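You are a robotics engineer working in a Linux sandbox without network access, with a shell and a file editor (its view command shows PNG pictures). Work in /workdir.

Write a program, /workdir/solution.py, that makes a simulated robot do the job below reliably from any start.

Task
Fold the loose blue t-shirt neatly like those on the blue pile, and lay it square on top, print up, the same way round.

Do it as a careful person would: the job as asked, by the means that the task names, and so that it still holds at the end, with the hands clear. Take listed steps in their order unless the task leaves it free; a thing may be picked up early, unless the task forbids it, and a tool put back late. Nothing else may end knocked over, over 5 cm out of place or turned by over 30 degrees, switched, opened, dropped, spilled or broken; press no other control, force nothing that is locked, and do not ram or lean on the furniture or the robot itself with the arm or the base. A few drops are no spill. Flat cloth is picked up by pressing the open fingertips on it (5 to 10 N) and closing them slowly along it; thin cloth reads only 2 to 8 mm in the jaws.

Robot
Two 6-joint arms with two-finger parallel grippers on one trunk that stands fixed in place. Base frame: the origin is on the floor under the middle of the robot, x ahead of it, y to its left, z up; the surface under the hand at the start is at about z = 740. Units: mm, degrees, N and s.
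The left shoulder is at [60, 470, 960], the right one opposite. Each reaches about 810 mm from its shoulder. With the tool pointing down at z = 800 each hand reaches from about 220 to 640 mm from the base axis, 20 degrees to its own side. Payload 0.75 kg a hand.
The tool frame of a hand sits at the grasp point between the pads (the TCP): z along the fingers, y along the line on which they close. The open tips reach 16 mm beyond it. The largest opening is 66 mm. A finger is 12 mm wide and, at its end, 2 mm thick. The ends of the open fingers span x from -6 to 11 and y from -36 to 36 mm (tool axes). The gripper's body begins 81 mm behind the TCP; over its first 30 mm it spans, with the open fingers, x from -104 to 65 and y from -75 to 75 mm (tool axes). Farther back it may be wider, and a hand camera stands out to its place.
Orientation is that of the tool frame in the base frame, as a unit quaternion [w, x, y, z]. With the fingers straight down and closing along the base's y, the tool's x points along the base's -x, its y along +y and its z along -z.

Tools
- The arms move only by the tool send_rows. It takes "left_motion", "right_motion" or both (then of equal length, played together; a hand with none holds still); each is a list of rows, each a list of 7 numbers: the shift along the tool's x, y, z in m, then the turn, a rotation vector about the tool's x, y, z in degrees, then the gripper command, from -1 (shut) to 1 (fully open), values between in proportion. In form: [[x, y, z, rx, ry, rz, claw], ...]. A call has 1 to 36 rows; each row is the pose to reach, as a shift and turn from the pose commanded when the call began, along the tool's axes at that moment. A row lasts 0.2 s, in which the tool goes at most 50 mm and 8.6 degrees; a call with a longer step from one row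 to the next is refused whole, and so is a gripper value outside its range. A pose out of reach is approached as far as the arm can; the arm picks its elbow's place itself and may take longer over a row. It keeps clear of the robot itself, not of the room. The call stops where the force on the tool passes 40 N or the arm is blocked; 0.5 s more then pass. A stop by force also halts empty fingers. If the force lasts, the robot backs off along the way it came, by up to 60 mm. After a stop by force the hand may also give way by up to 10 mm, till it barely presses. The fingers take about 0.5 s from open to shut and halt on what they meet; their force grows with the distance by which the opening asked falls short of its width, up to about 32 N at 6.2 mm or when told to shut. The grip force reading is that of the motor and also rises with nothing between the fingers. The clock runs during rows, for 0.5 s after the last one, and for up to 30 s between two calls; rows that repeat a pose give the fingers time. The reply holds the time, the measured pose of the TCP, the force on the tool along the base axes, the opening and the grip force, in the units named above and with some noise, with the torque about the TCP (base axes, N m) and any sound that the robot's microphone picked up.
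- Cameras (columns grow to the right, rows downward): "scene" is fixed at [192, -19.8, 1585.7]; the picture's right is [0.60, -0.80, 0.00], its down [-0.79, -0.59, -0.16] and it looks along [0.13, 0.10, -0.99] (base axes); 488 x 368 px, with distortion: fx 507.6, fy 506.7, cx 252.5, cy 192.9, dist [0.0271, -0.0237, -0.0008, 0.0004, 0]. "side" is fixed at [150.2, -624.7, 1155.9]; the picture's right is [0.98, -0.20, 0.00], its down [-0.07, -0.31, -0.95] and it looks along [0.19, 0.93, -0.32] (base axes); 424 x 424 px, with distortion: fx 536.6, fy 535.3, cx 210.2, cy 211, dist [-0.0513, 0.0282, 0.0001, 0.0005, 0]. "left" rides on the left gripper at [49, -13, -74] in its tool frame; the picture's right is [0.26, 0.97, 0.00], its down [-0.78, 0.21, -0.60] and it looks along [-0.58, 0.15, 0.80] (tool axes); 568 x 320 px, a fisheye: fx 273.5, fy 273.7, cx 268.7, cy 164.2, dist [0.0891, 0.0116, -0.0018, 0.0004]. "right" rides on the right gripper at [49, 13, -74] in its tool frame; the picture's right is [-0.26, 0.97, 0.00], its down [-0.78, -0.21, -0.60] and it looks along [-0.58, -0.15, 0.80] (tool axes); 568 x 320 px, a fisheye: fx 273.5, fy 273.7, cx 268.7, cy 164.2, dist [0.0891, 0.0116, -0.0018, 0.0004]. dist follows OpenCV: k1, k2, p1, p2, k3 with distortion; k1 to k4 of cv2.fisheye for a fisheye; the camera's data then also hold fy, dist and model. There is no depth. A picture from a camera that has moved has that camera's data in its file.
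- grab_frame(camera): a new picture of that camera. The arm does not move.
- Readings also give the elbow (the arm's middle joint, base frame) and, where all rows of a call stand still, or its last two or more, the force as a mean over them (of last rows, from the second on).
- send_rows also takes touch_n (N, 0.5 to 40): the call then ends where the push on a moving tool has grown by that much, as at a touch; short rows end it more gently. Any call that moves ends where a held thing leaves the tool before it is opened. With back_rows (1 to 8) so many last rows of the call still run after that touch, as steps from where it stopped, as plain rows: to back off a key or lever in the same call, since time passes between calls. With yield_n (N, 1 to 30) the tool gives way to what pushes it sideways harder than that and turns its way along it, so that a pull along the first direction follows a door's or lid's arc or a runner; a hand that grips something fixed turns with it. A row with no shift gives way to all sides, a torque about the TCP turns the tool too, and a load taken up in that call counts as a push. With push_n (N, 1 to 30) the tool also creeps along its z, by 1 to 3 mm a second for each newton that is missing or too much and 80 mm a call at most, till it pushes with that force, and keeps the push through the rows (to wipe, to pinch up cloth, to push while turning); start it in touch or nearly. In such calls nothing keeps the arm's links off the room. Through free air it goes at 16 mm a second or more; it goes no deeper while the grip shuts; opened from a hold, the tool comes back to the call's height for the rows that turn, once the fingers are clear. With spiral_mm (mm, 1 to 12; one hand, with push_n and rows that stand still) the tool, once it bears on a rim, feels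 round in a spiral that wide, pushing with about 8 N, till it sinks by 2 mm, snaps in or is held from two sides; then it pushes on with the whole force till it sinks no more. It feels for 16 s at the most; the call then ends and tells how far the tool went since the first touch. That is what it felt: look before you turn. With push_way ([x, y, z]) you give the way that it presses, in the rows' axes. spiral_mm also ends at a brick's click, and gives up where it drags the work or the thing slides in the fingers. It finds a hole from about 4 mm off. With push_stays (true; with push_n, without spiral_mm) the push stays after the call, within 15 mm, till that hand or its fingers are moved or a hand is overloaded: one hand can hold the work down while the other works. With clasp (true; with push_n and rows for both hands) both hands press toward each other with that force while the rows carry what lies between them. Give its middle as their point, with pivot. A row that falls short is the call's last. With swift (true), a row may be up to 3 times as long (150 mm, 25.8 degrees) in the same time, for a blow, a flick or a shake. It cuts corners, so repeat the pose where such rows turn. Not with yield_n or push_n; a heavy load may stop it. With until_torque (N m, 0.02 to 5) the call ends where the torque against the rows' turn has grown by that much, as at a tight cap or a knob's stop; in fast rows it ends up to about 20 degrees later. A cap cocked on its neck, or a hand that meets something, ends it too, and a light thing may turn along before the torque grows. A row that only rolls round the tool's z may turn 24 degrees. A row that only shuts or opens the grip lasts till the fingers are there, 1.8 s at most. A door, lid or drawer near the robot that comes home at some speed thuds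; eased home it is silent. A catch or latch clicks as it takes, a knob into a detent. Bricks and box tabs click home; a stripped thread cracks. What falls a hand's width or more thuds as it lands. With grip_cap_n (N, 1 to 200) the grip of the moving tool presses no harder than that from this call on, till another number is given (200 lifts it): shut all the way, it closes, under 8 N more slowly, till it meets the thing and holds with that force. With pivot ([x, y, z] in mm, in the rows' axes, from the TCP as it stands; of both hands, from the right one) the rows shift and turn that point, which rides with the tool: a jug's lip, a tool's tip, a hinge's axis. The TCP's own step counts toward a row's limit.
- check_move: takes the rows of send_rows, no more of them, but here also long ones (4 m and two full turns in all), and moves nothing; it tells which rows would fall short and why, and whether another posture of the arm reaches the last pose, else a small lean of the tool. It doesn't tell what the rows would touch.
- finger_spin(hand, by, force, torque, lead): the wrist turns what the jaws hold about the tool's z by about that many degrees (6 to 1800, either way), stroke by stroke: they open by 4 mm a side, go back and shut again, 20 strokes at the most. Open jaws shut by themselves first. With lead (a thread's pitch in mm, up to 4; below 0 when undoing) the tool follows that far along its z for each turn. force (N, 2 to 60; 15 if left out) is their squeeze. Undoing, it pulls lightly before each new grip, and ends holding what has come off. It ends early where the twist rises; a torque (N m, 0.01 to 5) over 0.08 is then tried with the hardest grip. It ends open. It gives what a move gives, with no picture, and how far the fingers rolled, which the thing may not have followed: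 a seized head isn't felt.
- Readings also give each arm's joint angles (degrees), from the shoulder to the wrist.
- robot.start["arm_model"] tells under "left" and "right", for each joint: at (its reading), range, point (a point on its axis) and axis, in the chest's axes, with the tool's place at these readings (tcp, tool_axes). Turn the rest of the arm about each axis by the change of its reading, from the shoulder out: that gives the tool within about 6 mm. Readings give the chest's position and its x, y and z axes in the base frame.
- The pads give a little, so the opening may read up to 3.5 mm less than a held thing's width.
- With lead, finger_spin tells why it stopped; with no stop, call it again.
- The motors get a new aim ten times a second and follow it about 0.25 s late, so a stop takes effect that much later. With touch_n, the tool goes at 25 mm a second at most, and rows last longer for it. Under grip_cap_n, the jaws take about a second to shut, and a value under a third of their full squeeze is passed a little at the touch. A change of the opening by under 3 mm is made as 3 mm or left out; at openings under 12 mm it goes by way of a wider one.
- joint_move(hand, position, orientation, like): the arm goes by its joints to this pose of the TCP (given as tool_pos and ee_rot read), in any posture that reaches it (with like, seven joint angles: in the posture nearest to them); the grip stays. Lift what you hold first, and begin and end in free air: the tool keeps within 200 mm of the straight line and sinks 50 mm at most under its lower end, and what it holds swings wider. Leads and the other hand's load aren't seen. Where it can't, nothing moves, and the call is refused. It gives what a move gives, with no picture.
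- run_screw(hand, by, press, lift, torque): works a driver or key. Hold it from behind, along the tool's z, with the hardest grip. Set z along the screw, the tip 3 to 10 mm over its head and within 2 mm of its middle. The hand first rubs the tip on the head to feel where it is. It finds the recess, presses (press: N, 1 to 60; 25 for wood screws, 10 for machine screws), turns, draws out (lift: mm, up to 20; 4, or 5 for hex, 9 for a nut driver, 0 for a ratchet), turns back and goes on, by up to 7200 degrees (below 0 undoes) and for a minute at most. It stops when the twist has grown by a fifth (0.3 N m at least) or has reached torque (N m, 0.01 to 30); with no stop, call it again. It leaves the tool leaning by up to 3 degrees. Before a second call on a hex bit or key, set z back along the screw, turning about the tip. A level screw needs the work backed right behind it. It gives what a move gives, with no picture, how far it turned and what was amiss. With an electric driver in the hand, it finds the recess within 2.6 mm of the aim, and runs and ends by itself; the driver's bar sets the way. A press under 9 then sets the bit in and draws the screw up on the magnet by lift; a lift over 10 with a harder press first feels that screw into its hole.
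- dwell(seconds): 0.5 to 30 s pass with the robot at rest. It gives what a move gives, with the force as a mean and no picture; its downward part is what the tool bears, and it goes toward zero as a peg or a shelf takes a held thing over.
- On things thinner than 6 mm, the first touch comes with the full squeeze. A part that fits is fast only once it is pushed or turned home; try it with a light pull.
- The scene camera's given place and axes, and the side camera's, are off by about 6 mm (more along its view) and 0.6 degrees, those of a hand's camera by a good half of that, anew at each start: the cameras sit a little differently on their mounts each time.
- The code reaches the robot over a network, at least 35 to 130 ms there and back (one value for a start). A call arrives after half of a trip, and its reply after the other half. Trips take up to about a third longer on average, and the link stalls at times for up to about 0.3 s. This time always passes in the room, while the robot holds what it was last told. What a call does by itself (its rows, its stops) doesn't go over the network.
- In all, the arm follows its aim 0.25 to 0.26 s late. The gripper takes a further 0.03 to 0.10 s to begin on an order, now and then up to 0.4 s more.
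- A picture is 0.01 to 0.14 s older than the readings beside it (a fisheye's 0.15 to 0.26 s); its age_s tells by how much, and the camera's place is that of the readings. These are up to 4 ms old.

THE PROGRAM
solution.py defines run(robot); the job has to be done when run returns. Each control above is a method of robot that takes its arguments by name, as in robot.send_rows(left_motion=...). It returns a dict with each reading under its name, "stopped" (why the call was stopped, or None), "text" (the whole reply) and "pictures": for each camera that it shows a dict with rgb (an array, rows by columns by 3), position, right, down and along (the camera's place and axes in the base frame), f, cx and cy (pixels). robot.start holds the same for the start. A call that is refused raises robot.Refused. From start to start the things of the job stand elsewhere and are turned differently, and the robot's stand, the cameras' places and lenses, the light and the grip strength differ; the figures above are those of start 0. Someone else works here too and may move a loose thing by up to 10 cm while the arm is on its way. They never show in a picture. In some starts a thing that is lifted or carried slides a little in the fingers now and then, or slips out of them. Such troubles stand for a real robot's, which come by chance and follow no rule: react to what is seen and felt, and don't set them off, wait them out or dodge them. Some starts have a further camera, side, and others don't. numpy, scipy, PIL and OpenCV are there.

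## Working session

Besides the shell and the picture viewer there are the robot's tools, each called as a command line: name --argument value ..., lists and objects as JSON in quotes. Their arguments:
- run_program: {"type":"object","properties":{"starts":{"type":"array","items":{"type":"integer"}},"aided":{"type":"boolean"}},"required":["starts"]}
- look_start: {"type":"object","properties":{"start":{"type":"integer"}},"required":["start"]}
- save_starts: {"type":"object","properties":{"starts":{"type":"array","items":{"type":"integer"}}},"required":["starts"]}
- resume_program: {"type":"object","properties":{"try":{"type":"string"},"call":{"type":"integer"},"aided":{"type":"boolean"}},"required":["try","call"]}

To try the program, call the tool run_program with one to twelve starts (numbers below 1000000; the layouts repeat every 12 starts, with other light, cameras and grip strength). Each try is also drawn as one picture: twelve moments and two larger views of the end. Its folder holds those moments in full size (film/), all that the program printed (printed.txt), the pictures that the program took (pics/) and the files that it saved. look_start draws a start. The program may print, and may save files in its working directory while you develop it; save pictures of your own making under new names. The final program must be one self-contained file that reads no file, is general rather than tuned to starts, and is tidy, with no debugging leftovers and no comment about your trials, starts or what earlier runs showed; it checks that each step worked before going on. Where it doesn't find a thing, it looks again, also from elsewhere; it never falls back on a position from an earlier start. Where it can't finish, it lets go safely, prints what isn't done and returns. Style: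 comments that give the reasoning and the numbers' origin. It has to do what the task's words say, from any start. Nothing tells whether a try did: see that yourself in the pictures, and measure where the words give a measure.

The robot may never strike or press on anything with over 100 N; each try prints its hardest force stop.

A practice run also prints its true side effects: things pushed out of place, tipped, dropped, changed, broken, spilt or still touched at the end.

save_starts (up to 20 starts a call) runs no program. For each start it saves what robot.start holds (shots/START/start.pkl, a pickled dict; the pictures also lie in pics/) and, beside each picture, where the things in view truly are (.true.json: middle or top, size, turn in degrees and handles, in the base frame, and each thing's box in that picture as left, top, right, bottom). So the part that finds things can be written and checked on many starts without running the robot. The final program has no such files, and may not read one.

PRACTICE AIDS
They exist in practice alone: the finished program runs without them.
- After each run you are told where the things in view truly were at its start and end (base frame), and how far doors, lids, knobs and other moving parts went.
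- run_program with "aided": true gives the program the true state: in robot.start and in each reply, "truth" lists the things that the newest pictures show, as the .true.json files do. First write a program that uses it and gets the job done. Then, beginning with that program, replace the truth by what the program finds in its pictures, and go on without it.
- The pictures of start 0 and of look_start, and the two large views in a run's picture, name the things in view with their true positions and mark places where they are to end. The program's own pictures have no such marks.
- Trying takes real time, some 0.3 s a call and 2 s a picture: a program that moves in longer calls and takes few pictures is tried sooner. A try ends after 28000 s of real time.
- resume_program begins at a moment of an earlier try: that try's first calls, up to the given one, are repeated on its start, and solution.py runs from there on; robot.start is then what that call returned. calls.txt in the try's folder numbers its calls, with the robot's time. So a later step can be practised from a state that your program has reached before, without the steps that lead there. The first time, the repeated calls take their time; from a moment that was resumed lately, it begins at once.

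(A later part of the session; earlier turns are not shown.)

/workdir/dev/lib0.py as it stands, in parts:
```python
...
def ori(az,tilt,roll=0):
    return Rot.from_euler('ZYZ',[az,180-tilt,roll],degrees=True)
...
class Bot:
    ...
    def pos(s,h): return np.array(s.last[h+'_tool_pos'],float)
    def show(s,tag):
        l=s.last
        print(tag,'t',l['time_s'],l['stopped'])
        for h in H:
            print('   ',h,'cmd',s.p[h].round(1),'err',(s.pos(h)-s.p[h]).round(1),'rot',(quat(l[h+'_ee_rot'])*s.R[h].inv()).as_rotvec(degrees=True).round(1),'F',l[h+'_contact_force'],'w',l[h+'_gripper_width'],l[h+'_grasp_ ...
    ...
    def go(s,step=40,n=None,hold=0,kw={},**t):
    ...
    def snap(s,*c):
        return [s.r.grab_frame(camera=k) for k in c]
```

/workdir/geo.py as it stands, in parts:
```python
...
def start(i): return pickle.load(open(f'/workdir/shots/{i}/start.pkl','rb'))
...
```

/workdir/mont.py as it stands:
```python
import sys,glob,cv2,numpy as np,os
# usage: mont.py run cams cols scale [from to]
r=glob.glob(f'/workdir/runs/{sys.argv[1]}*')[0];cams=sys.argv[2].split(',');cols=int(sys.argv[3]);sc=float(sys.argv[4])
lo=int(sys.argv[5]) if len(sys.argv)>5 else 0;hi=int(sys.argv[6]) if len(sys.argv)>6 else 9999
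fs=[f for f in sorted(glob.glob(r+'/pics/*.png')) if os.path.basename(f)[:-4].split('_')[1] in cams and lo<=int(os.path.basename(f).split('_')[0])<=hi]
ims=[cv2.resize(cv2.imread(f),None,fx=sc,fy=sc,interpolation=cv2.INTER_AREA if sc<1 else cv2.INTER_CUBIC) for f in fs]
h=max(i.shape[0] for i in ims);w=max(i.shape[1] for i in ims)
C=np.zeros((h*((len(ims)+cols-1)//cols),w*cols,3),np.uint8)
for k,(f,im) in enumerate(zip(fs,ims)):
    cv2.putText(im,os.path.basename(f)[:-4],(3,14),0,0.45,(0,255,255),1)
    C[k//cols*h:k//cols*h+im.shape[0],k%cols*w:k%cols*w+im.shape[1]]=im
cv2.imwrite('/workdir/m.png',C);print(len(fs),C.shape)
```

```bash
cd /workdir; cat > dev/kin.py <<'E'
import numpy as np
from scipy.spatial.transform import Rotation as Rot
class Kin:
    def __init__(s,start,h):
        m=start['arm_model'][h];k=[0,1,3,4,5,6]
        c=np.array(start['chest position']);A=np.array(start['chest axes'])
        s.q0=np.array(m['at'])[k];s.pt=c+np.array(m['point'])[k]@A;s.ax=np.array(m['axis'])[k]@A
        s.ax/=np.linalg.norm(s.ax,axis=1)[:,None]
        s.p0=c+np.array(m['tcp'])@A;s.R0=Rot.from_matrix((np.array(m['tool_axes'])@A).T).as_matrix();s.rng=np.array(m['range'])[k]
    def fk(s,q,jac=False):
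        R=np.eye(3);t=np.zeros(3);pts=[];axs=[]
        for p,a,d in zip(s.pt,s.ax,np.radians(q-s.q0)):
            pts.append(R@p+t);axs.append(R@a)
            Q=Rot.from_rotvec(a*d).as_matrix();t=t+R@(p-Q@p);R=R@Q
        P=R@s.p0+t
        if jac: return P,R@s.R0,np.vstack([np.cross(axs,P-np.array(pts)).T,np.array(axs).T])
        return P,R@s.R0
    def ik(s,p,R,q):
        q=np.array(q,float)
        for _ in range(40):
            P,Q,J=s.fk(q,True);e=np.r_[p-P,200*Rot.from_matrix(R@Q.T).as_rotvec()];J[3:]*=200
            if np.abs(e).max()<0.02:break
            q+=np.clip(np.degrees(np.linalg.solve(J.T@J+4*np.eye(6),J.T@e)),-15,15)
        return q
E
cat > an2.py <<'E'
import sys;sys.path.insert(0,'dev')
from kin import *;import pickle
np.set_printoptions(suppress=True,precision=2,linewidth=200)
for st,h in ((7,'left'),(3,'right')):
    L=pickle.load(open(f'runs/004_start{st}/log.pkl','rb'));K=Kin(L[0]['rep'],h);pq=None
    for l in L:
        r=l['rep'];q=np.array(r[h+'_joint angles'])[[0,1,3,4,5,6]];p,R=l['cmd'][h]
        qc=K.ik(p,R,q)
        if pq is None:pq=qc
        print(l['tag'][:3],'dq',qc-pq,'err',q-qc,'xyz',(r[h+'_tool_pos']-p).round(0),(K.fk(q)[0]-r[h+'_tool_pos']).round(0), 'R!' if 'reach' in r['text'] else '');pq=qc
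E
python3 an2.py
```

```text
sta dq [0. 0. 0. 0. 0. 0.] err [ 0.02  0.1  -0.04 -0.05  0.07  0.07] xyz [0. 0. 0.] [ 0.  0. -1.] 
big dq [ -8.35  23.05  -5.87  -0.01 -49.44 -73.5 ] err [ 0.08 -0.45  0.63 -0.24  0.51  0.27] xyz [-3.  2.  0.] [-0. -0. -1.] 
dwe dq [ 0.  0. -0.  0.  0. -0.] err [ 0.08 -0.35  0.53 -0.04  0.41  0.17] xyz [-3.  1.  0.] [-1. -0. -1.] 
dwe dq [ 0.  0. -0.  0. -0. -0.] err [ 0.08 -0.35  0.43 -0.04  0.41  0.17] xyz [-3.  1.  0.] [-0. -1. -0.] 
sma dq [ 0.    0.83  0.57 -0.   -1.4   0.  ] err [ 0.08 -0.38 -0.13 -0.04  0.5   0.07] xyz [-0.  0.  5.] [-0. -1. -1.] 
sma dq [ 0.    0.87  0.49 -0.   -1.36  0.  ] err [ 0.08 -0.35 -0.42 -0.04  0.57  0.07] xyz [ 1. -1.  6.] [-0. -0. -0.] 
sma dq [-0.    0.91  0.43 -0.   -1.34  0.  ] err [ 0.08 -0.36 -0.45 -0.04  0.51  0.16] xyz [ 1. -1.  6.] [-0. -0. -0.] 
sma dq [ 0.    0.95  0.36 -0.   -1.31  0.  ] err [ 0.08 -0.41 -0.41 -0.13  0.61  0.16] xyz [ 1. -1.  6.] [-0. -0. -0.] 
sma dq [ 0.   -0.95 -0.36  0.    1.31 -0.  ] err [ 0.08  0.54  0.05 -0.04  0.21  0.16] xyz [-2.  1. -6.] [-0. -0. -1.] 
sma dq [-0.   -0.91 -0.43  0.    1.34 -0.  ] err [ 0.08  1.45  0.18 -0.04  0.27  0.07] xyz [ -4.   2. -16.] [-1. -0. -1.] 
sma dq [-0.   -0.87 -0.5   0.    1.37 -0.  ] err [ 0.08  1.52  0.27 -0.04  0.1   0.07] xyz [ -4.   2. -18.] [-0. -0. -0.] 
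sma dq [ 0.   -0.83 -0.57  0.    1.4  -0.  ] err [ 0.08  1.65  0.24 -0.04  0.11  0.07] xyz [ -4.   2. -19.] [-0. -0. -0.] 
sma dq [-0.   -0.79 -0.64  0.    1.42 -0.  ] err [ 0.08  1.74  0.08 -0.05  0.18  0.07] xyz [ -3.   1. -19.] [-0. -0. -0.] 
big dq [ -1.52 -24.41  29.46   0.06  26.59  32.79] err [ 0.39  0.85 -0.28  0.1  -0.5  -0.32] xyz [ 1. -4. -4.] [-1.  0. -1.] 
dwe dq [ 0.  0. -0. -0.  0.  0.] err [ 0.39  0.75 -0.18  0.1  -0.2   0.08] xyz [-0. -3. -4.] [-0. -0. -0.] 
dwe dq [0. 0. 0. 0. 0. 0.] err [ 0.39  0.75 -0.18  0.1  -0.2   0.08] xyz [-0. -3. -4.] [-0. -0. -0.] 
sma dq [ 1.29  0.8  -1.17  0.    0.36  1.29] err [ 0.2  -0.06  0.39 -0.01 -0.37 -0.01] xyz [-2. -0. -1.] [ 0. -0. -0.] 
sma dq [ 1.26  0.84 -1.23  0.    0.39  1.26] err [ 0.04 -0.5   0.51 -0.01 -0.25 -0.07] xyz [-2.  1.  1.] [0. 0. 0.] 
sma dq [ 1.23  0.87 -1.29  0.    0.42  1.23] err [ 0.21 -0.17  0.21 -0.01 -0.17  0.1 ] xyz [-1. -1.  1.] [-0. -0. -1.] 
sma dq [ 1.2   0.91 -1.35  0.    0.44  1.2 ] err [ 0.21 -0.38  0.36 -0.01 -0.21  0.01] xyz [-2. -0.  1.] [-0. -0. -0.] 
sma dq [-1.19 -0.91  1.36 -0.   -0.45 -1.19] err [ 0.41  0.53 -0.3  -0.    0.03  0.4 ] xyz [-1. -3. -2.] [ 0. -0.  0.] 
sma dq [-1.23 -0.87  1.29  0.   -0.41 -1.23] err [ 0.24  0.8  -0.28 -0.01  0.15  0.23] xyz [-1. -2. -4.] [-0.  0. -0.] 
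sma dq [-1.26 -0.84  1.23 -0.   -0.39 -1.26] err [ 0.4   1.04 -0.51 -0.    0.23  0.39] xyz [-0. -3. -4.] [-0.  0. -0.] 
sma dq [-1.29 -0.81  1.17 -0.   -0.36 -1.29] err [ 0.39  0.95 -0.48 -0.    0.1   0.38] xyz [-0. -3. -4.] [ 0. -0.  0.] 
sma dq [-1.32 -0.77  1.11 -0.   -0.34 -1.32] err [ 0.31  0.92 -0.39 -0.    0.13  0.21] xyz [ 0. -2. -4.] [-0.  0. -0.] 
big dq [ 17.94  15.23 -17.71   0.02  -2.87  23.38] err [-0.03 -0.71  0.83  0.08  0.2  -0.27] xyz [-3.  3.  2.] [-0.  0. -0.] 
sma dq [ 0.89 -1.22  2.04 -0.1  -0.82  0.94] err [-0.32  0.71 -0.32  0.07  0.32 -0.41] xyz [ 2.  2. -4.] [-0.  0. -1.] 
sma dq [ 0.92 -1.19  1.97 -0.1  -0.78  0.97] err [-0.24  1.1  -0.39  0.07  0.4  -0.28] xyz [ 1.  2. -7.] [-0.  0. -1.] 
sma dq [ 0.95 -1.16  1.9  -0.11 -0.74  1.  ] err [-0.29  1.06 -0.48  0.08  0.34 -0.39] xyz [ 2.  2. -6.] [-0. -0.  0.] 
sma dq [ 0.98 -1.12  1.83 -0.11 -0.7   1.04] err [-0.17  1.18 -0.51 -0.01  0.23 -0.22] xyz [ 1.  1. -7.] [ 0. -0. -0.] 
sma dq [-0.98  1.12 -1.82  0.11  0.7  -1.04] err [ 0.11 -0.14  0.71 -0.12 -0.16  0.12] xyz [-2.  2. -2.] [-0.  0. -0.] 
sma dq [-0.95  1.16 -1.9   0.11  0.73 -1.  ] err [-0.04 -0.6   0.51 -0.13  0.    0.12] xyz [-1.  2.  2.] [ 0. -0.  0.] 
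sma dq [-0.92  1.19 -1.97  0.1   0.78 -0.97] err [-0.02 -0.49  0.78 -0.13 -0.28  0.09] xyz [-2.  2.  1.] [-0.  0. -1.] 
sma dq [-0.89  1.23 -2.05  0.1   0.82 -0.94] err [-0.03 -0.61  0.73 -0.12 -0.3   0.03] xyz [-1.  2.  1.] [ 0. -0.  0.] 
sma dq [-0.87  1.26 -2.13  0.09  0.87 -0.91] err [ 0.04 -0.48  0.56 -0.11 -0.17  0.03] xyz [-1.  1.  1.] [ 0. -0. -0.] 
big dq [-32.25   2.88  -5.9   -0.09 -12.42  -0.28] err [-0.01 -0.25  0.35  0.27  0.45 -0.19] xyz [-3.  0. -0.] [-0. -0. -0.] 
sma dq [ 0.    2.32  2.17 -0.   -4.49  0.  ] err [-0.01 -0.57 -0.11  0.27  0.44 -0.19] xyz [-1. -1.  6.] [ 1.  0. -0.] 
sma dq [ 0.   -2.32 -2.17 -0.    4.49  0.  ] err [-0.01  1.45  0.46  0.28 -0.05 -0.29] xyz [ -4.   0. -17.] [-0. -0.  0.] 
big dq [ 13.54   0.81  -1.46  -0.06  -1.84 -51.17] err [-0.06  0.04  0.12  0.24 -0.11  0.08] xyz [-0.  1. -1.] [-0. -0. -0.] 
sma dq [ 3.11  2.62 -4.56 -1.63  1.99  3.93] err [ 0.13 -0.18  0.18  0.27  0.11 -0.24] xyz [-2. -2.  0.] [0. 0. 0.] 
sma dq [-3.11 -2.62  4.56  1.63 -1.99 -3.93] err [-0.16  1.84 -0.98 -0.06  0.59  0.08] xyz [  2.   1. -13.] [-0. -0.  0.] 
big dq [-0.73  1.73 -1.72  0.06 -3.66 52.52] err [ 0.07  0.01  0.33  0.28  0.45 -0.14] xyz [-3. -0. -2.] [-0.  0. -1.] 
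sma dq [ 1.52 -5.02  8.66 -1.08 -3.63  2.18] err [ 0.05  1.23 -0.23  0.25  0.28 -0.12] xyz [ -2.  -0. -11.] [ 0. -0. -0.] 
sma dq [-1.52  5.01 -8.66  1.08  3.63 -2.18] err [ 0.07 -0.59  1.03 -0.02 -0.24  0.16] xyz [-3.  2. -0.] [-0. -1. -0.] 
big dq [ 15.14  -7.31  11.07   2.94  -2.06 -48.54] err [ 0.23  1.12 -0.24 -0.27 -0.08  0.6 ] xyz [-1. -1. -9.] [-0. -1.  0.] 
sma dq [ 0.    2.52  2.1   0.31 -4.62 -0.4 ] err [ 0.23 -0.5  -0.34 -0.68  0.44  0.7 ] xyz [ 0. -1.  6.] [-0. -0. -0.] 
sma dq [-0.   -2.52 -2.1  -0.31  4.62  0.4 ] err [ 0.23  1.42  0.16 -0.27 -0.08  0.2 ] xyz [ -2.   1. -15.] [-0. -1.  0.] 
sta dq [0. 0. 0. 0. 0. 0.] err [ 0.03  0.06 -0.02  0.06  0.08  0.05] xyz [0. 0. 0.] [-0.  0. -0.] 
big dq [-23.02   8.62  14.38   0.05 -30.17 -67.46] err [-0.15 -0.56  0.    0.31  0.05  0.01] xyz [0. 0. 5.] [ 0. -0. -0.] 
dwe dq [ 0.  0. -0. -0.  0.  0.] err [-0.15 -0.46  0.    0.31 -0.05 -0.09] xyz [0. 0. 4.] [ 0. -0. -1.] 
dwe dq [ 0.  0. -0.  0. -0.  0.] err [-0.15 -0.46  0.1   0.31 -0.05 -0.09] xyz [0. 0. 4.] [-0. -1. -1.] 
sma dq [-0.    0.67  0.94 -0.   -1.61 -0.  ] err [-0.15 -0.53 -0.04  0.31  0.06 -0.09] xyz [1. 1. 5.] [-0. -0. -0.] 
sma dq [ 0.    0.72  0.87 -0.   -1.59  0.  ] err [-0.15 -0.65 -0.    0.31  0.15 -0.09] xyz [0. 0. 6.] [ 0. -0. -0.] 
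sma dq [ 0.    0.76  0.8  -0.   -1.57  0.  ] err [-0.15 -0.82  0.19  0.31  0.02 -0.09] xyz [-0.  0.  6.] [ 0. -1.  0.] 
sma dq [ 0.    0.81  0.74 -0.   -1.55 -0.  ] err [-0.15 -0.52 -0.05  0.31  0.17 -0.19] xyz [1. 1. 5.] [ 0. -1. -1.] 
sma dq [-0.   -0.81 -0.74  0.    1.55  0.  ] err [-0.15  0.28  0.69  0.41 -0.28 -0.19] xyz [-2. -2. -5.] [-0. -0. -1.] 
sma dq [-0.   -0.76 -0.8   0.    1.57 -0.  ] err [-0.15  0.95  0.8   0.41 -0.25 -0.19] xyz [ -4.  -3. -12.] [ 0. -0. -0.] 
sma dq [ 0.   -0.72 -0.87  0.    1.59 -0.  ] err [-0.15  1.07  0.77  0.41 -0.34 -0.19] xyz [ -3.  -2. -13.] [-0. -0. -0.] 
sma dq [ 0.   -0.67 -0.94  0.    1.61 -0.  ] err [-0.15  1.24  0.71  0.41 -0.35 -0.19] xyz [ -3.  -2. -13.] [-0. -0. -1.] 
sma dq [-0.   -0.62 -1.01  0.    1.63 -0.  ] err [-0.15  1.06  0.92  0.41 -0.48 -0.19] xyz [ -4.  -2. -14.] [ 0. -0.  0.] 
big dq [ -0.72   8.91  -4.44   0.   -22.     3.55] err [ 0.17 -0.15  0.35  0.51  0.72 -0.14] xyz [-5.  0. -1.] [ 0. -0. -1.] 
dwe dq [-0.  0. -0.  0.  0. -0.] err [ 0.17 -0.15  0.25  0.51  0.72 -0.14] xyz [-5.  0. -1.] [ 0.  0. -0.] 
dwe dq [0. 0. 0. 0. 0. 0.] err [ 0.17 -0.15  0.25  0.51  0.72 -0.14] xyz [-5.  0. -1.] [ 0.  0. -0.] 
sma dq [ 0.93  1.14 -2.01 -0.53  0.87  1.22] err [-0.16 -0.29  0.46  0.63  0.34 -0.26] xyz [-2. -2. -0.] [ 0. -0. -0.] 
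sma dq [ 0.9   1.19 -2.11 -0.5   0.93  1.17] err [-0.27 -0.28  0.57  0.83  0.11 -0.53] xyz [-2. -2. -0.] [ 0. -0. -0.] 
sma dq [ 0.88  1.24 -2.22 -0.47  1.    1.12] err [-0.15 -0.32  0.69  0.81  0.02 -0.55] xyz [-3. -1. -1.] [-0. -0. -1.] 
sma dq [ 0.86  1.3  -2.34 -0.44  1.06  1.06] err [-0.21 -0.42  0.62  0.85  0.16 -0.51] xyz [-2. -2.  0.] [-0. -0. -0.] 
sma dq [-0.86 -1.3   2.33  0.44 -1.06 -1.06] err [ 0.05  0.98 -0.81  0.51  0.61 -0.25] xyz [-0.  2. -6.] [-0.  0. -0.] 
sma dq [-0.88 -1.24  2.22  0.47 -1.   -1.12] err [ 0.04  1.42 -0.43  0.54  0.41 -0.13] xyz [ -2.   1. -13.] [ 0. -0.  0.] 
sma dq [-0.9  -1.19  2.11  0.5  -0.93 -1.17] err [ 0.04  1.71 -0.74  0.54  0.54 -0.26] xyz [ -1.   1. -13.] [ 0.  0. -0.] 
sma dq [-0.93 -1.14  2.01  0.53 -0.88 -1.22] err [ 0.07  1.55 -0.35  0.61  0.32 -0.24] xyz [ -2.   1. -13.] [-0.  0. -0.] 
sma dq [-0.95 -1.09  1.92  0.56 -0.82 -1.28] err [ 0.12  1.44 -0.26  0.55  0.34 -0.16] xyz [ -3.   1. -12.] [-0. -0. -1.] 
big dq [-15.89  -8.29   8.57  -0.53  23.56  43.43] err [ 0.    0.93 -0.13  0.47 -0.12 -0.49] xyz [-0.  2. -7.] [-0. -0. -0.] 
sma dq [ 0.45 -1.63  2.63  0.   -1.    0.45] err [-0.34  1.36 -0.56  0.57  0.38 -0.33] xyz [ 1. -0. -7.] [-0. -0. -0.] 
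sma dq [ 0.47 -1.6   2.55  0.   -0.95  0.47] err [-0.41  1.16 -0.51  0.57  0.43 -0.4 ] xyz [ 0. -1. -6.] [ 0. -0. -0.] 
sma dq [ 0.49 -1.58  2.48  0.   -0.9   0.49] err [-0.3   1.04 -0.29  0.57  0.33 -0.39] xyz [-0. -0. -6.] [-0. -0. -0.] 
sma dq [ 0.51 -1.56  2.41  0.   -0.85  0.51] err [-0.2   1.1  -0.4   0.57  0.28 -0.29] xyz [-0.  1. -6.] [ 0. -0. -0.] 
sma dq [-0.51  1.56 -2.41 -0.    0.85 -0.51] err [ 0.3  -0.36  0.71  0.57 -0.17  0.21] xyz [-4.  3. -1.] [-0. -0. -0.] 
sma dq [-0.49  1.58 -2.48 -0.    0.9  -0.49] err [ 0.39 -0.34  0.59  0.57 -0.07  0.3 ] xyz [-4.  3.  0.] [-0. -0. -1.] 
sma dq [-0.47  1.6  -2.55 -0.    0.95 -0.46] err [ 0.26 -0.24  0.54  0.57 -0.02  0.26] xyz [-4.  3. -0.] [-0. -1. -0.] 
sma dq [-0.45  1.63 -2.63  0.    1.   -0.44] err [ 0.1  -0.07  0.47  0.57 -0.12  0.01] xyz [-3.  2. -1.] [-0. -0. -1.] 
sma dq [-0.43  1.66 -2.72 -0.    1.06 -0.43] err [ 0.13 -0.24  0.69  0.57 -0.28  0.04] xyz [-4.  2. -2.] [ 0. -0.  0.] 
big dq [ 17.47   2.66   1.79   6.75 -36.66 -80.09] err [-0.23 -0.19  0.2   0.12  0.78  0.23] xyz [-1. -3. -0.] [-0. -0. -1.] 
sma dq [-0.    2.77  1.71  1.03 -4.44 -1.18] err [-0.13 -0.16 -0.91  0.09  0.72  0.4 ] xyz [3. 1. 6.] [0. 1. 0.] 
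sma dq [ 0.   -2.77 -1.71 -1.03  4.44  1.18] err [-0.13  1.41  0.3   0.52 -0.02  0.03] xyz [ -2.  -2. -16.] [-0.  0. -0.] 
big dq [ 8.93 -4.14  1.72 -6.22 23.27  4.31] err [-0.16  0.94 -0.12  0.34 -0.29 -0.18] xyz [ 0. -0. -7.] [ 0.  0. -0.] 
sma dq [ 2.55  3.9  -6.46 -0.62  2.55  2.86] err [ 0.18 -0.86  1.25  0.25 -0.34 -0.14] xyz [-5. -2.  2.] [ 0.  0. -1.] 
sma dq [-2.55 -3.9   6.46  0.62 -2.55 -2.86] err [ 0.14  0.94 -0.22 -0.06  0.11  0.32] xyz [-1.  0. -7.] [0. 0. 0.] 
big dq [-29.54   3.31  -6.12  -0.55   3.73  58.  ] err [-0.02 -0.66  1.4   0.88 -0.41 -0.58] xyz [-6.  1. -1.] [-0.  0. -1.] 
sma dq [ 1.11 -5.06  8.29 -0.24 -3.23  1.23] err [-0.03  1.2  -0.18  0.93  0.11 -0.21] xyz [-1.  2. -8.] [-0. -0. -1.] 
sma dq [-1.11  5.06 -8.29  0.24  3.23 -1.23] err [ 0.08 -0.46  1.4   0.68 -0.61  0.02] xyz [-5.  2. -2.] [-0. -0. -1.] 
big dq [ 22.71   2.46   2.22   2.04 -18.69 -58.23] err [ 0.07 -0.62  0.99  0.24  0.18  0.15] xyz [-5. -3.  0.] [-0.  0. -1.] 
sma dq [-0.    2.74  1.66  0.22 -4.4  -0.28] err [ 0.07 -0.67  0.03  0.12  0.18  0.43] xyz [-0.  1.  6.] [0. 0. 0.] 
sma dq [ 0.   -2.74 -1.66 -0.22  4.4   0.28] err [ 0.07  1.07  0.99  0.44 -0.43  0.06] xyz [ -5.  -2. -16.] [-0. -0. -0.] 
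```

```bash
cd /workdir; cat > an3.py <<'E'
import sys;sys.path.insert(0,'dev')
from kin import *;import pickle
np.set_printoptions(suppress=True,precision=3,linewidth=200)
for st in (7,3,20):
  for h in ('left','right'):
    L=pickle.load(open(f'runs/004_start{st}/log.pkl','rb'));K=Kin(L[0]['rep'],h);E=[];T=[];Z=[]
    for l in L[1:]:
        r=l['rep'];q=np.array(r[h+'_joint angles'])[[0,1,3,4,5,6]];p,R=l['cmd'][h]
        qc=K.ik(p,R,q);P,_,J=K.fk(q,True)
        T.append(J[:3].T@np.array(r[h+'_contact_force'])/1000+J[3:].T@np.array(r[h+'_torque']));E.append(q-qc)
        Z.append(np.linalg.norm(P[:2]-K.pt[0,:2]))
    E=np.array(E);T=np.array(T);print(st,h)
    for j in range(6):
        A=np.c_[T[:,j],np.ones(len(T))];c=np.linalg.lstsq(A,E[:,j],rcond=None)[0];print('  ',j,c,'res',(E[:,j]-A@c).std().round(2),'of',E[:,j].std().round(2),'tau',T[:,j].min().round(2),T[:,j].max().round(2))
E
python3 an3.py; python3 mont.py 004_start3 left,right 4 0.8
```

```text
7 left
   0 [0.109 0.092] res 0.17 of 0.18 tau -0.44 0.58
   1 [0.3   0.189] res 0.67 of 0.8 tau -2.58 4.16
   2 [0.148 0.024] res 0.2 of 0.45 tau -3.62 3.62
   3 [ 0.144 -0.007] res 0.17 of 0.17 tau -0.15 0.17
   4 [-0.03   0.129] res 0.29 of 0.29 tau -2.53 2.33
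   5 [-0.262  0.054] res 0.23 of 0.23 tau -0.09 0.08
7 right
   0 [ 0.03  -0.027] res 0.12 of 0.12 tau -0.62 0.76
   1 [0.18  0.256] res 0.79 of 0.82 tau -2.24 3.24
   2 [0.162 0.001] res 0.24 of 0.56 tau -4.3 4.23
   3 [0.99  0.452] res 0.32 of 0.34 tau -0.31 0.34
   4 [-0.067  0.107] res 0.27 of 0.29 tau -2.84 2.53
   5 [-1.619 -0.18 ] res 0.32 of 0.33 tau -0.11 0.05
3 left
   0 [ 0.134 -0.049] res 0.21 of 0.21 tau -0.85 0.65
   1 [0.279 0.211] res 0.63 of 0.74 tau -2.37 3.64
   2 [0.143 0.118] res 0.33 of 0.51 tau -3.46 3.74
   3 [0.32  0.491] res 0.27 of 0.27 tau -0.23 0.23
   4 [-0.014  0.001] res 0.39 of 0.39 tau -2.39 2.27
   5 [-1.592 -0.227] res 0.3 of 0.31 tau -0.1 0.05
3 right
   0 [ 0.101 -0.045] res 0.17 of 0.17 tau -0.98 0.66
   1 [0.212 0.191] res 0.74 of 0.81 tau -2.68 4.01
   2 [0.154 0.204] res 0.31 of 0.57 tau -4.14 4.16
   3 [0.339 0.488] res 0.2 of 0.21 tau -0.4 0.11
   4 [-0.032  0.094] res 0.35 of 0.36 tau -2.87 2.57
   5 [-1.291 -0.143] res 0.24 of 0.24 tau -0.1 0.07
20 left
   0 [0.214 0.049] res 0.15 of 0.17 tau -0.61 0.77
   1 [0.262 0.193] res 0.68 of 0.78 tau -2.48 4.0
   2 [ 0.169 -0.004] res 0.28 of 0.53 tau -3.53 3.43
   3 [-0.021  0.152] res 0.22 of 0.22 tau -0.23 0.27
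   4 [-0.055  0.089] res 0.37 of 0.38 tau -2.35 2.13
   5 [-2.873 -0.125] res 0.21 of 0.25 tau -0.1 0.09
20 right
   0 [ 0.07  -0.055] res 0.13 of 0.13 tau -0.61 0.5
   1 [0.296 0.118] res 0.74 of 0.84 tau -2.51 3.2
   2 [0.181 0.14 ] res 0.25 of 0.53 tau -3.64 3.89
   3 [0.332 0.479] res 0.27 of 0.27 tau -0.3 0.16
   4 [-0.097  0.038] res 0.29 of 0.33 tau -2.54 2.25
   5 [-1.099 -0.332] res 0.26 of 0.27 tau -0.11 0.08
12 (768, 1816, 3)
```

View /workdir/m.png

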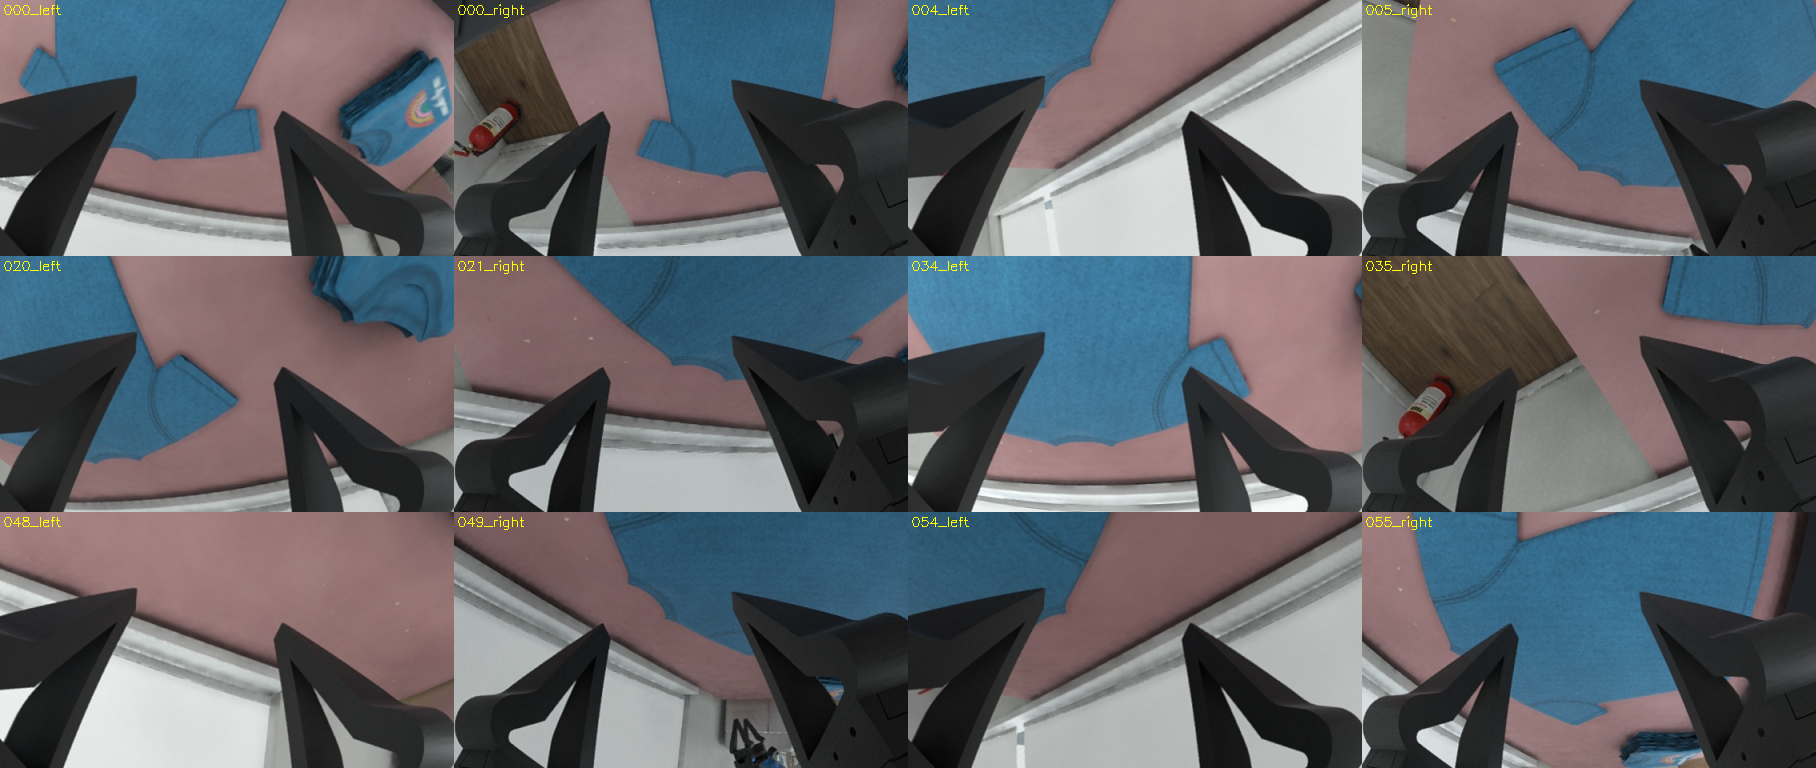

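```bash
cd /workdir; cat > dev/e3.py <<'E'
def pinch(b,h,p,R,g=0.2,depth=22,cams=()):
    b.go(**{h:(np.r_[p[:2],800],R,g)})
    b.go(**{h:(np.r_[p[:2],765],)},step=12);b.show('near')
    for k in range(3):
        b.go(**{h:(b.p[h]-[0,0,8],)},n=1);b.show('down')
        if b.pos(h)[2]-b.p[h][2]>14:break
    b.snap(h,*cams)
    b.go(**{h:(None,None,-1)},n=10);b.show('shut')
    b.snap(h,*cams)
def run(robot):
    b=Bot(robot)
    t=[x for x in robot.start['truth'] if x['name']=='blue t-shirt'][0]
    c=np.array(t['own_corners']);hem=(c[0]+c[1])/2;u=np.array(t['neck'])-hem;u/=np.linalg.norm(u);v=np.array([-u[1],u[0],0])
    W=lambda a,l,z:np.array([*(hem+u*a+v*l)[:2],z])
    b.go(left=([330,250,900],ori(-70,20)))
    pinch(b,'right',W(310,-210,0),ori(35,0),cams=('scene',))
    b.go(right=(W(310,-170,850),),step=15);b.show('lift');b.snap('scene','right','left')
    b.go(right=(W(310,-90,905),ori(45,20)),step=15);b.show('mid');b.snap('scene','right','left')
    b.go(right=(W(310,0,800),ori(50,40)),step=15);b.show('mid');b.snap('scene','right','left')
    b.go(right=(W(310,20,770),),step=15);b.show('end');b.snap('scene','right','left')
    b.go(right=(None,None,0.2),n=3)
    b.go(right=(b.p['right']+[0,0,80],))
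    b.go(right=([330,-300,950],ori(60,20)));b.snap('scene','right','left')
    pinch(b,'left',W(120,140,0),ori(-90,0),cams=('scene',))
    b.go(left=(W(120,120,830),),step=15);b.show('lift');b.snap('scene','right','left')
    b.go(left=(W(120,50,810),),step=15);b.show('lift');b.snap('scene','right','left')
    b.go(left=(W(120,40,765),),step=15)
    b.go(left=(None,None,0.2),n=3)
    b.go(left=(b.p['left']+[0,0,80],))
    b.go(left=([330,300,950],ori(-60,20)));b.snap('scene','right','left')
E
cat dev/lib0.py dev/e3.py > solution.py
```

```text
(no output)
```

run_program --starts '[7,3]' --aided true

```text
start 7: the program ran to its end; ended at 60 s after 58 calls; force stops 0; side effects: none; picture: runs/005_start7/film.png
truly, at the start (base frame, mm): blue t-shirt middle [430.0, 40.0, 742.0], its own corners (two of the hem, then the upper outer ends) [[189.0, -111.0, 742.0], [210.0, 221.0, 742.0], [561.0, 285.0, 743.0], [528.0, -219.0, 743.0]], the middle of its top edge [633.0, 28.0, 742.0], 100% lying open; folded blue t-shirt middle [377.0, 409.0, 792.0], turned -80.0 degrees; folded blue t-shirt middle [389.0, 415.0, 771.0], turned -79.0 degrees; folded blue t-shirt middle [382.0, 419.0, 750.0], turned -82.0 degrees
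truly, at the end (base frame, mm): blue t-shirt middle [428.0, 70.0, 749.0], its own corners (two of the hem, then the upper outer ends) [[251.0, -83.0, 759.0], [260.0, 166.0, 767.0], [478.0, 270.0, 742.0], [510.0, 45.0, 749.0]], the middle of its top edge [620.0, 53.0, 742.0], 60% lying open; folded blue t-shirt middle [377.0, 409.0, 792.0], turned -80.0 degrees; folded blue t-shirt middle [389.0, 415.0, 771.0], turned -79.0 degrees; folded blue t-shirt middle [382.0, 419.0, 750.0], turned -82.0 degrees
3, 16.4] w 3.7 13.9
lift t 18.5 None
    left cmd [330. 250. 900.] err [-1.1  0.  -1. ] rot [0.3 0.3 0.1] F [3.9, -3.2, -2.6] w 65.9 0.1
    right cmd [ 498.3 -133.9  850. ] err [ -3.3  -0.8 -16.4] rot [-0.8  1.8 -0.2] F [0.4, 0.2, -6.0] w 3.7 13.2
mid t 20.6 None
    left cmd [330. 250. 900.] err [-1.1  0.  -0.9] rot [0.3 0.3 0.1] F [2.7, -2.9, -1.5] w 65.9 0.1
    right cmd [503.3 -54.1 905. ] err [ -1.2  -0.9 -15.3] rot [-0.9  1.3 -0.2] F [16.2, 14.4, -2.5] w 3.7 13.0
mid t 23.6 None
    left cmd [330. 250. 900.] err [-1.1  0.1 -0.7] rot [0.3 0.3 0.1] F [2.3, -2.0, -1.8] w 65.9 0.0
    right cmd [508.9  35.7 800. ] err [-0.2 -0.7 -0.5] rot [-0.3  0.5 -0.4] F [-9.8, -12.2, 2.5] w 3.7 13.0
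end t 25.0 None
    left cmd [330. 250. 900.] err [-1.1  0.1 -0.7] rot [0.3 0.3 0.3] F [2.4, -1.3, -2.8] w 65.9 0.0
    right cmd [510.1  55.7 770. ] err [ 0.9 -1.3 -0.2] rot [-0.1  0.  -0.3] F [-11.3, -13.8, 5.0] w 3.7 13.2
near t 43.4 None
    left cmd [328.  187.3 765. ] err [ 3.2 -3.1  5.8] rot [-0.2 -0.6  0.2] F [1.7, -1.7, 3.8] w 39.2 0.1
    right cmd [ 330. -300.  950.] err [ 1.5  2.6 -1.8] rot [0.4 0.1 0. ] F [7.2, 4.2, -1.1] w 39.6 0.0
down t 44.2 None
    left cmd [328.  187.3 757. ] err [ 2.7 -2.5  5.7] rot [-0.4 -0.6  0.2] F [1.5, -1.6, 3.7] w 39.2 0.1
    right cmd [ 330. -300.  950.] err [ 1.3  2.5 -1.8] rot [0.4 0.1 0. ] F [7.2, 2.9, -1.2] w 39.6 0.0
down t 45.0 None
    left cmd [328.  187.3 749. ] err [ 3.2 -3.1  8.3] rot [-0.5 -0.6  0.2] F [-3.0, 2.2, 13.8] w 38.9 0.0
    right cmd [ 330. -300.  950.] err [ 1.2  2.5 -1.9] rot [0.4 0.1 0. ] F [7.3, 3.4, -1.9] w 39.6 0.1
down t 45.7 None
    left cmd [328.  187.3 741. ] err [ 4.7 -4.4 16. ] rot [-0.9 -1.2  0.3] F [-5.8, 7.2, 25.5] w 38.9 0.0
    right cmd [ 330. -300.  950.] err [ 1.1  2.5 -2. ] rot [0.4 0.1 0. ] F [6.9, 3.2, -1.2] w 39.6 0.1
shut t 50.4 None
    left cmd [328.  187.3 741. ] err [ 8.  -6.8 16. ] rot [-1.2 -1.7 -0. ] F [-2.3, 2.7, 24.5] w 2.6 33.2
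    right cmd [ 330. -300.  950.] err [ 0.5  2.2 -2.2] rot [0.3 0.2 0. ] F [5.8, 3.3, -1.5] w 39.6 0.0
lift t 52.5 None
    left cmd [326.7 167.3 830. ] err [-1.3  5.2 -7.4] rot [ 1.2  0.4 -0. ] F [1.3, 0.5, -7.4] w 2.6 32.6
    right cmd [ 330. -300.  950.] err [ 0.3  2.2 -2.2] rot [0.3 0.2 0. ] F [4.1, 2.7, -1.4] w 39.6 0.1
lift t 54.3 None
    left cmd [322.4  97.4 810. ] err [1.4 2.5 1.8] rot [ 0.2 -0.4 -0. ] F [-5.4, 9.0, 1.1] w 2.6 32.3
    right cmd [ 330. -300.  950.] err [ 0.2  2.1 -2.2] rot [0.3 0.2 0. ] F [4.5, 2.8, -2.2] w 39.6 0.1

start 3: the program ran to its end; ended at 55 s after 58 calls; force stops 0; side effects: none; picture: runs/005_start3/film.png
truly, at the start (base frame, mm): blue t-shirt middle [438.0, 28.0, 742.0], its own corners (two of the hem, then the upper outer ends) [[197.0, -123.0, 742.0], [218.0, 209.0, 742.0], [569.0, 273.0, 743.0], [537.0, -231.0, 743.0]], the middle of its top edge [641.0, 16.0, 742.0], 100% lying open; folded blue t-shirt middle [375.0, 505.0, 792.0], turned -114.0 degrees
truly, at the end (base frame, mm): blue t-shirt middle [430.0, 50.0, 749.0], its own corners (two of the hem, then the upper outer ends) [[270.0, -122.0, 742.0], [266.0, 121.0, 748.0], [477.0, 264.0, 741.0], [510.0, 33.0, 754.0]], the middle of its top edge [624.0, 43.0, 742.0], 63% lying open; folded blue t-shirt middle [375.0, 505.0, 792.0], turned -114.0 degrees; folded blue t-shirt middle [382.0, 501.0, 771.0], turned -113.0 degrees; folded blue t-shirt middle [378.0, 510.0, 750.0], turned -116.0 degrees
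5.2, 13.7] w 2.5 8.6
lift t 18.6 None
    left cmd [330. 250. 900.] err [-1.8 -1.  -1.7] rot [0.  0.3 0.1] F [3.1, -1.9, -2.5] w 66.1 0.1
    right cmd [ 506.3 -145.9  850. ] err [ -4.3  -4.3 -17.6] rot [-0.7  1.8  0.1] F [1.0, 0.2, -6.2] w 2.3 8.0
mid t 20.8 None
    left cmd [330. 250. 900.] err [-1.8 -0.9 -1.6] rot [0.  0.3 0.1] F [2.3, -2.6, -1.2] w 66.1 0.1
    right cmd [511.3 -66.1 905. ] err [ -1.8  -2.1 -16.1] rot [-1.   1.7 -0.4] F [9.4, 8.3, -2.1] w 2.3 7.7
mid t 23.7 None
    left cmd [330. 250. 900.] err [-1.8 -0.9 -1.4] rot [0.  0.3 0.1] F [2.3, -2.0, -2.8] w 66.1 0.1
    right cmd [516.9  23.7 800. ] err [-1.4 -1.7 -1.2] rot [-0.6  0.7 -0.1] F [-10.2, -12.0, 3.7] w 2.3 8.4
end t 25.1 None
    left cmd [330. 250. 900.] err [-1.8 -0.8 -1.4] rot [0.  0.3 0.1] F [2.6, -2.4, -2.2] w 66.1 0.1
    right cmd [518.1  43.7 770. ] err [-0.6 -2.3  0.9] rot [-0.1  0.5 -0.3] F [-11.9, -13.8, 3.5] w 2.3 7.8
near t 38.3 None
    left cmd [336.  175.3 765. ] err [ 0.1 -0.6  3.2] rot [-0.1  0.2  0.2] F [-3.2, 2.3, 3.5] w 40.0 0.0
    right cmd [ 330. -300.  950.] err [-3.9  5.8 -1.9] rot [0.6 0.2 0.1] F [7.6, 3.1, -1.3] w 39.4 0.0
down t 39.1 None
    left cmd [336.  175.3 757. ] err [ 0.2 -0.7  2.7] rot [-0.1  0.2  0.2] F [-3.5, 2.9, 5.0] w 40.0 0.0
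    right cmd [ 330. -300.  950.] err [-4.   5.7 -1.9] rot [0.6 0.2 0.1] F [6.9, 4.1, -1.4] w 39.4 0.1
down t 40.4 None
    left cmd [336.  175.3 749. ] err [ 2.3 -2.5 10. ] rot [-0.6 -0.3 -0.2] F [-5.1, 6.1, 17.1] w 39.6 0.8
    right cmd [ 330. -300.  950.] err [-4.2  5.6 -2. ] rot [0.6 0.2 0.1] F [6.0, 3.1, -1.9] w 39.4 0.0
down t 41.2 None
    left cmd [336.  175.3 741. ] err [ 4.7 -5.6 18. ] rot [-1.3 -1.  -0.3] F [-8.1, 9.6, 29.6] w 39.8 1.0
    right cmd [ 330. -300.  950.] err [-4.1  5.5 -2.2] rot [0.6 0.2 0.1] F [7.0, 2.9, -1.4] w 39.4 0.1
shut t 44.6 None
    left cmd [336.  175.3 741. ] err [  4.4 -10.2  17.1] rot [-1.7 -1.5 -0. ] F [-4.3, 2.8, 24.7] w 3.4 27.7
    right cmd [ 330. -300.  950.] err [-4.5  5.3 -2.3] rot [0.6 0.2 0.1] F [4.5, 2.0, -1.0] w 39.4 0.0
lift t 46.7 None
    left cmd [334.7 155.3 830. ] err [-1.2  3.2 -7.4] rot [ 0.6  0.8 -0.2] F [0.9, -1.2, -6.7] w 3.2 27.2
    right cmd [ 330. -300.  950.] err [-4.7  5.4 -2.3] rot [0.6 0.2 0.1] F [4.9, 2.2, -1.4] w 39.4 0.1
lift t 48.5 None
    left cmd [330.4  85.4 810. ] err [0.6 0.5 2.3] rot [-0.3  0.  -0.2] F [-6.6, 7.7, 1.4] w 3.2 26.9
    right cmd [ 330. -300.  950.] err [-4.8  5.3 -2.3] rot [0.5 0.3 0.1] F [5.0, 2.4, -0.9] w 39.4 0.1
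```

```bash
cd /workdir; cat runs/005_start7/printed.txt;  python3 mont.py 005_start7 scene,left,right 4 0.8 1
```

```text
near t 6.1 None
    left cmd [330. 250. 900.] err [-0.7 -0.6 -1.4] rot [0.4 0.5 0.1] F [6.7, -5.4, -1.9] w 65.9 0.1
    right cmd [ 495.8 -173.9  765. ] err [-0.2  2.4  5.1] rot [ 0.6 -0.   0. ] F [-1.0, -0.8, 4.3] w 39.6 0.1
down t 6.9 None
    left cmd [330. 250. 900.] err [-0.8 -0.6 -1.4] rot [0.4 0.5 0.1] F [5.7, -4.4, -1.7] w 65.9 0.0
    right cmd [ 495.8 -173.9  757. ] err [-0.5  2.4  4.6] rot [ 0.6 -0.   0. ] F [-1.1, -1.4, 3.2] w 39.6 0.2
down t 7.6 None
    left cmd [330. 250. 900.] err [-0.8 -0.5 -1.4] rot [0.4 0.5 0.1] F [6.7, -4.3, -1.2] w 65.9 0.0
    right cmd [ 495.8 -173.9  749. ] err [ 1.1  3.6 11.3] rot [ 0.8 -0.2  0.3] F [-10.3, -7.9, 13.4] w 39.6 0.1
down t 8.4 None
    left cmd [330. 250. 900.] err [-0.9 -0.5 -1.3] rot [0.4 0.5 0.1] F [6.5, -4.9, -2.2] w 65.9 0.0
    right cmd [ 495.8 -173.9  741. ] err [ 4.6  6.2 18.8] rot [ 1.3 -1.   0.4] F [-10.1, -6.6, 20.7] w 39.2 0.0
shut t 16.1 None
    left cmd [330. 250. 900.] err [-1.  -0.2 -1.1] rot [0.4 0.3 0.1] F [4.3, -2.7, -3.1] w 65.9 0.1
    right cmd [ 495.8 -173.9  741. ] err [ 3.4 13.4 18.4] rot [ 1.6 -1.3  0.6] F [-5.0, -2.3, 16.4] w 3.7 13.9
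lift t 18.5 None
    left cmd [330. 250. 900.] err [-1.1  0.  -1. ] rot [0.3 0.3 0.1] F [3.9, -3.2, -2.6] w 65.9 0.1
    right cmd [ 498.3 -133.9  850. ] err [ -3.3  -0.8 -16.4] rot [-0.8  1.8 -0.2] F [0.4, 0.2, -6.0] w 3.7 13.2
mid t 20.6 None
    left cmd [330. 250. 900.] err [-1.1  0.  -0.9] rot [0.3 0.3 0.1] F [2.7, -2.9, -1.5] w 65.9 0.1
    right cmd [503.3 -54.1 905. ] err [ -1.2  -0.9 -15.3] rot [-0.9  1.3 -0.2] F [16.2, 14.4, -2.5] w 3.7 13.0
mid t 23.6 None
    left cmd [330. 250. 900.] err [-1.1  0.1 -0.7] rot [0.3 0.3 0.1] F [2.3, -2.0, -1.8] w 65.9 0.0
    right cmd [508.9  35.7 800. ] err [-0.2 -0.7 -0.5] rot [-0.3  0.5 -0.4] F [-9.8, -12.2, 2.5] w 3.7 13.0
end t 25.0 None
    left cmd [330. 250. 900.] err [-1.1  0.1 -0.7] rot [0.3 0.3 0.3] F [2.4, -1.3, -2.8] w 65.9 0.0
    right cmd [510.1  55.7 770. ] err [ 0.9 -1.3 -0.2] rot [-0.1  0.  -0.3] F [-11.3, -13.8, 5.0] w 3.7 13.2
near t 43.4 None
    left cmd [328.  187.3 765. ] err [ 3.2 -3.1  5.8] rot [-0.2 -0.6  0.2] F [1.7, -1.7, 3.8] w 39.2 0.1
    right cmd [ 330. -300.  950.] err [ 1.5  2.6 -1.8] rot [0.4 0.1 0. ] F [7.2, 4.2, -1.1] w 39.6 0.0
down t 44.2 None
    left cmd [328.  187.3 757. ] err [ 2.7 -2.5  5.7] rot [-0.4 -0.6  0.2] F [1.5, -1.6, 3.7] w 39.2 0.1
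    right cmd [ 330. -300.  950.] err [ 1.3  2.5 -1.8] rot [0.4 0.1 0. ] F [7.2, 2.9, -1.2] w 39.6 0.0
down t 45.0 None
    left cmd [328.  187.3 749. ] err [ 3.2 -3.1  8.3] rot [-0.5 -0.6  0.2] F [-3.0, 2.2, 13.8] w 38.9 0.0
    right cmd [ 330. -300.  950.] err [ 1.2  2.5 -1.9] rot [0.4 0.1 0. ] F [7.3, 3.4, -1.9] w 39.6 0.1
down t 45.7 None
    left cmd [328.  187.3 741. ] err [ 4.7 -4.4 16. ] rot [-0.9 -1.2  0.3] F [-5.8, 7.2, 25.5] w 38.9 0.0
    right cmd [ 330. -300.  950.] err [ 1.1  2.5 -2. ] rot [0.4 0.1 0. ] F [6.9, 3.2, -1.2] w 39.6 0.1
shut t 50.4 None
    left cmd [328.  187.3 741. ] err [ 8.  -6.8 16. ] rot [-1.2 -1.7 -0. ] F [-2.3, 2.7, 24.5] w 2.6 33.2
    right cmd [ 330. -300.  950.] err [ 0.5  2.2 -2.2] rot [0.3 0.2 0. ] F [5.8, 3.3, -1.5] w 39.6 0.0
lift t 52.5 None
    left cmd [326.7 167.3 830. ] err [-1.3  5.2 -7.4] rot [ 1.2  0.4 -0. ] F [1.3, 0.5, -7.4] w 2.6 32.6
    right cmd [ 330. -300.  950.] err [ 0.3  2.2 -2.2] rot [0.3 0.2 0. ] F [4.1, 2.7, -1.4] w 39.6 0.1
lift t 54.3 None
    left cmd [322.4  97.4 810. ] err [1.4 2.5 1.8] rot [ 0.2 -0.4 -0. ] F [-5.4, 9.0, 1.1] w 2.6 32.3
    right cmd [ 330. -300.  950.] err [ 0.2  2.1 -2.2] rot [0.3 0.2 0. ] F [4.5, 2.8, -2.2] w 39.6 0.1
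32 (2352, 1816, 3)
```

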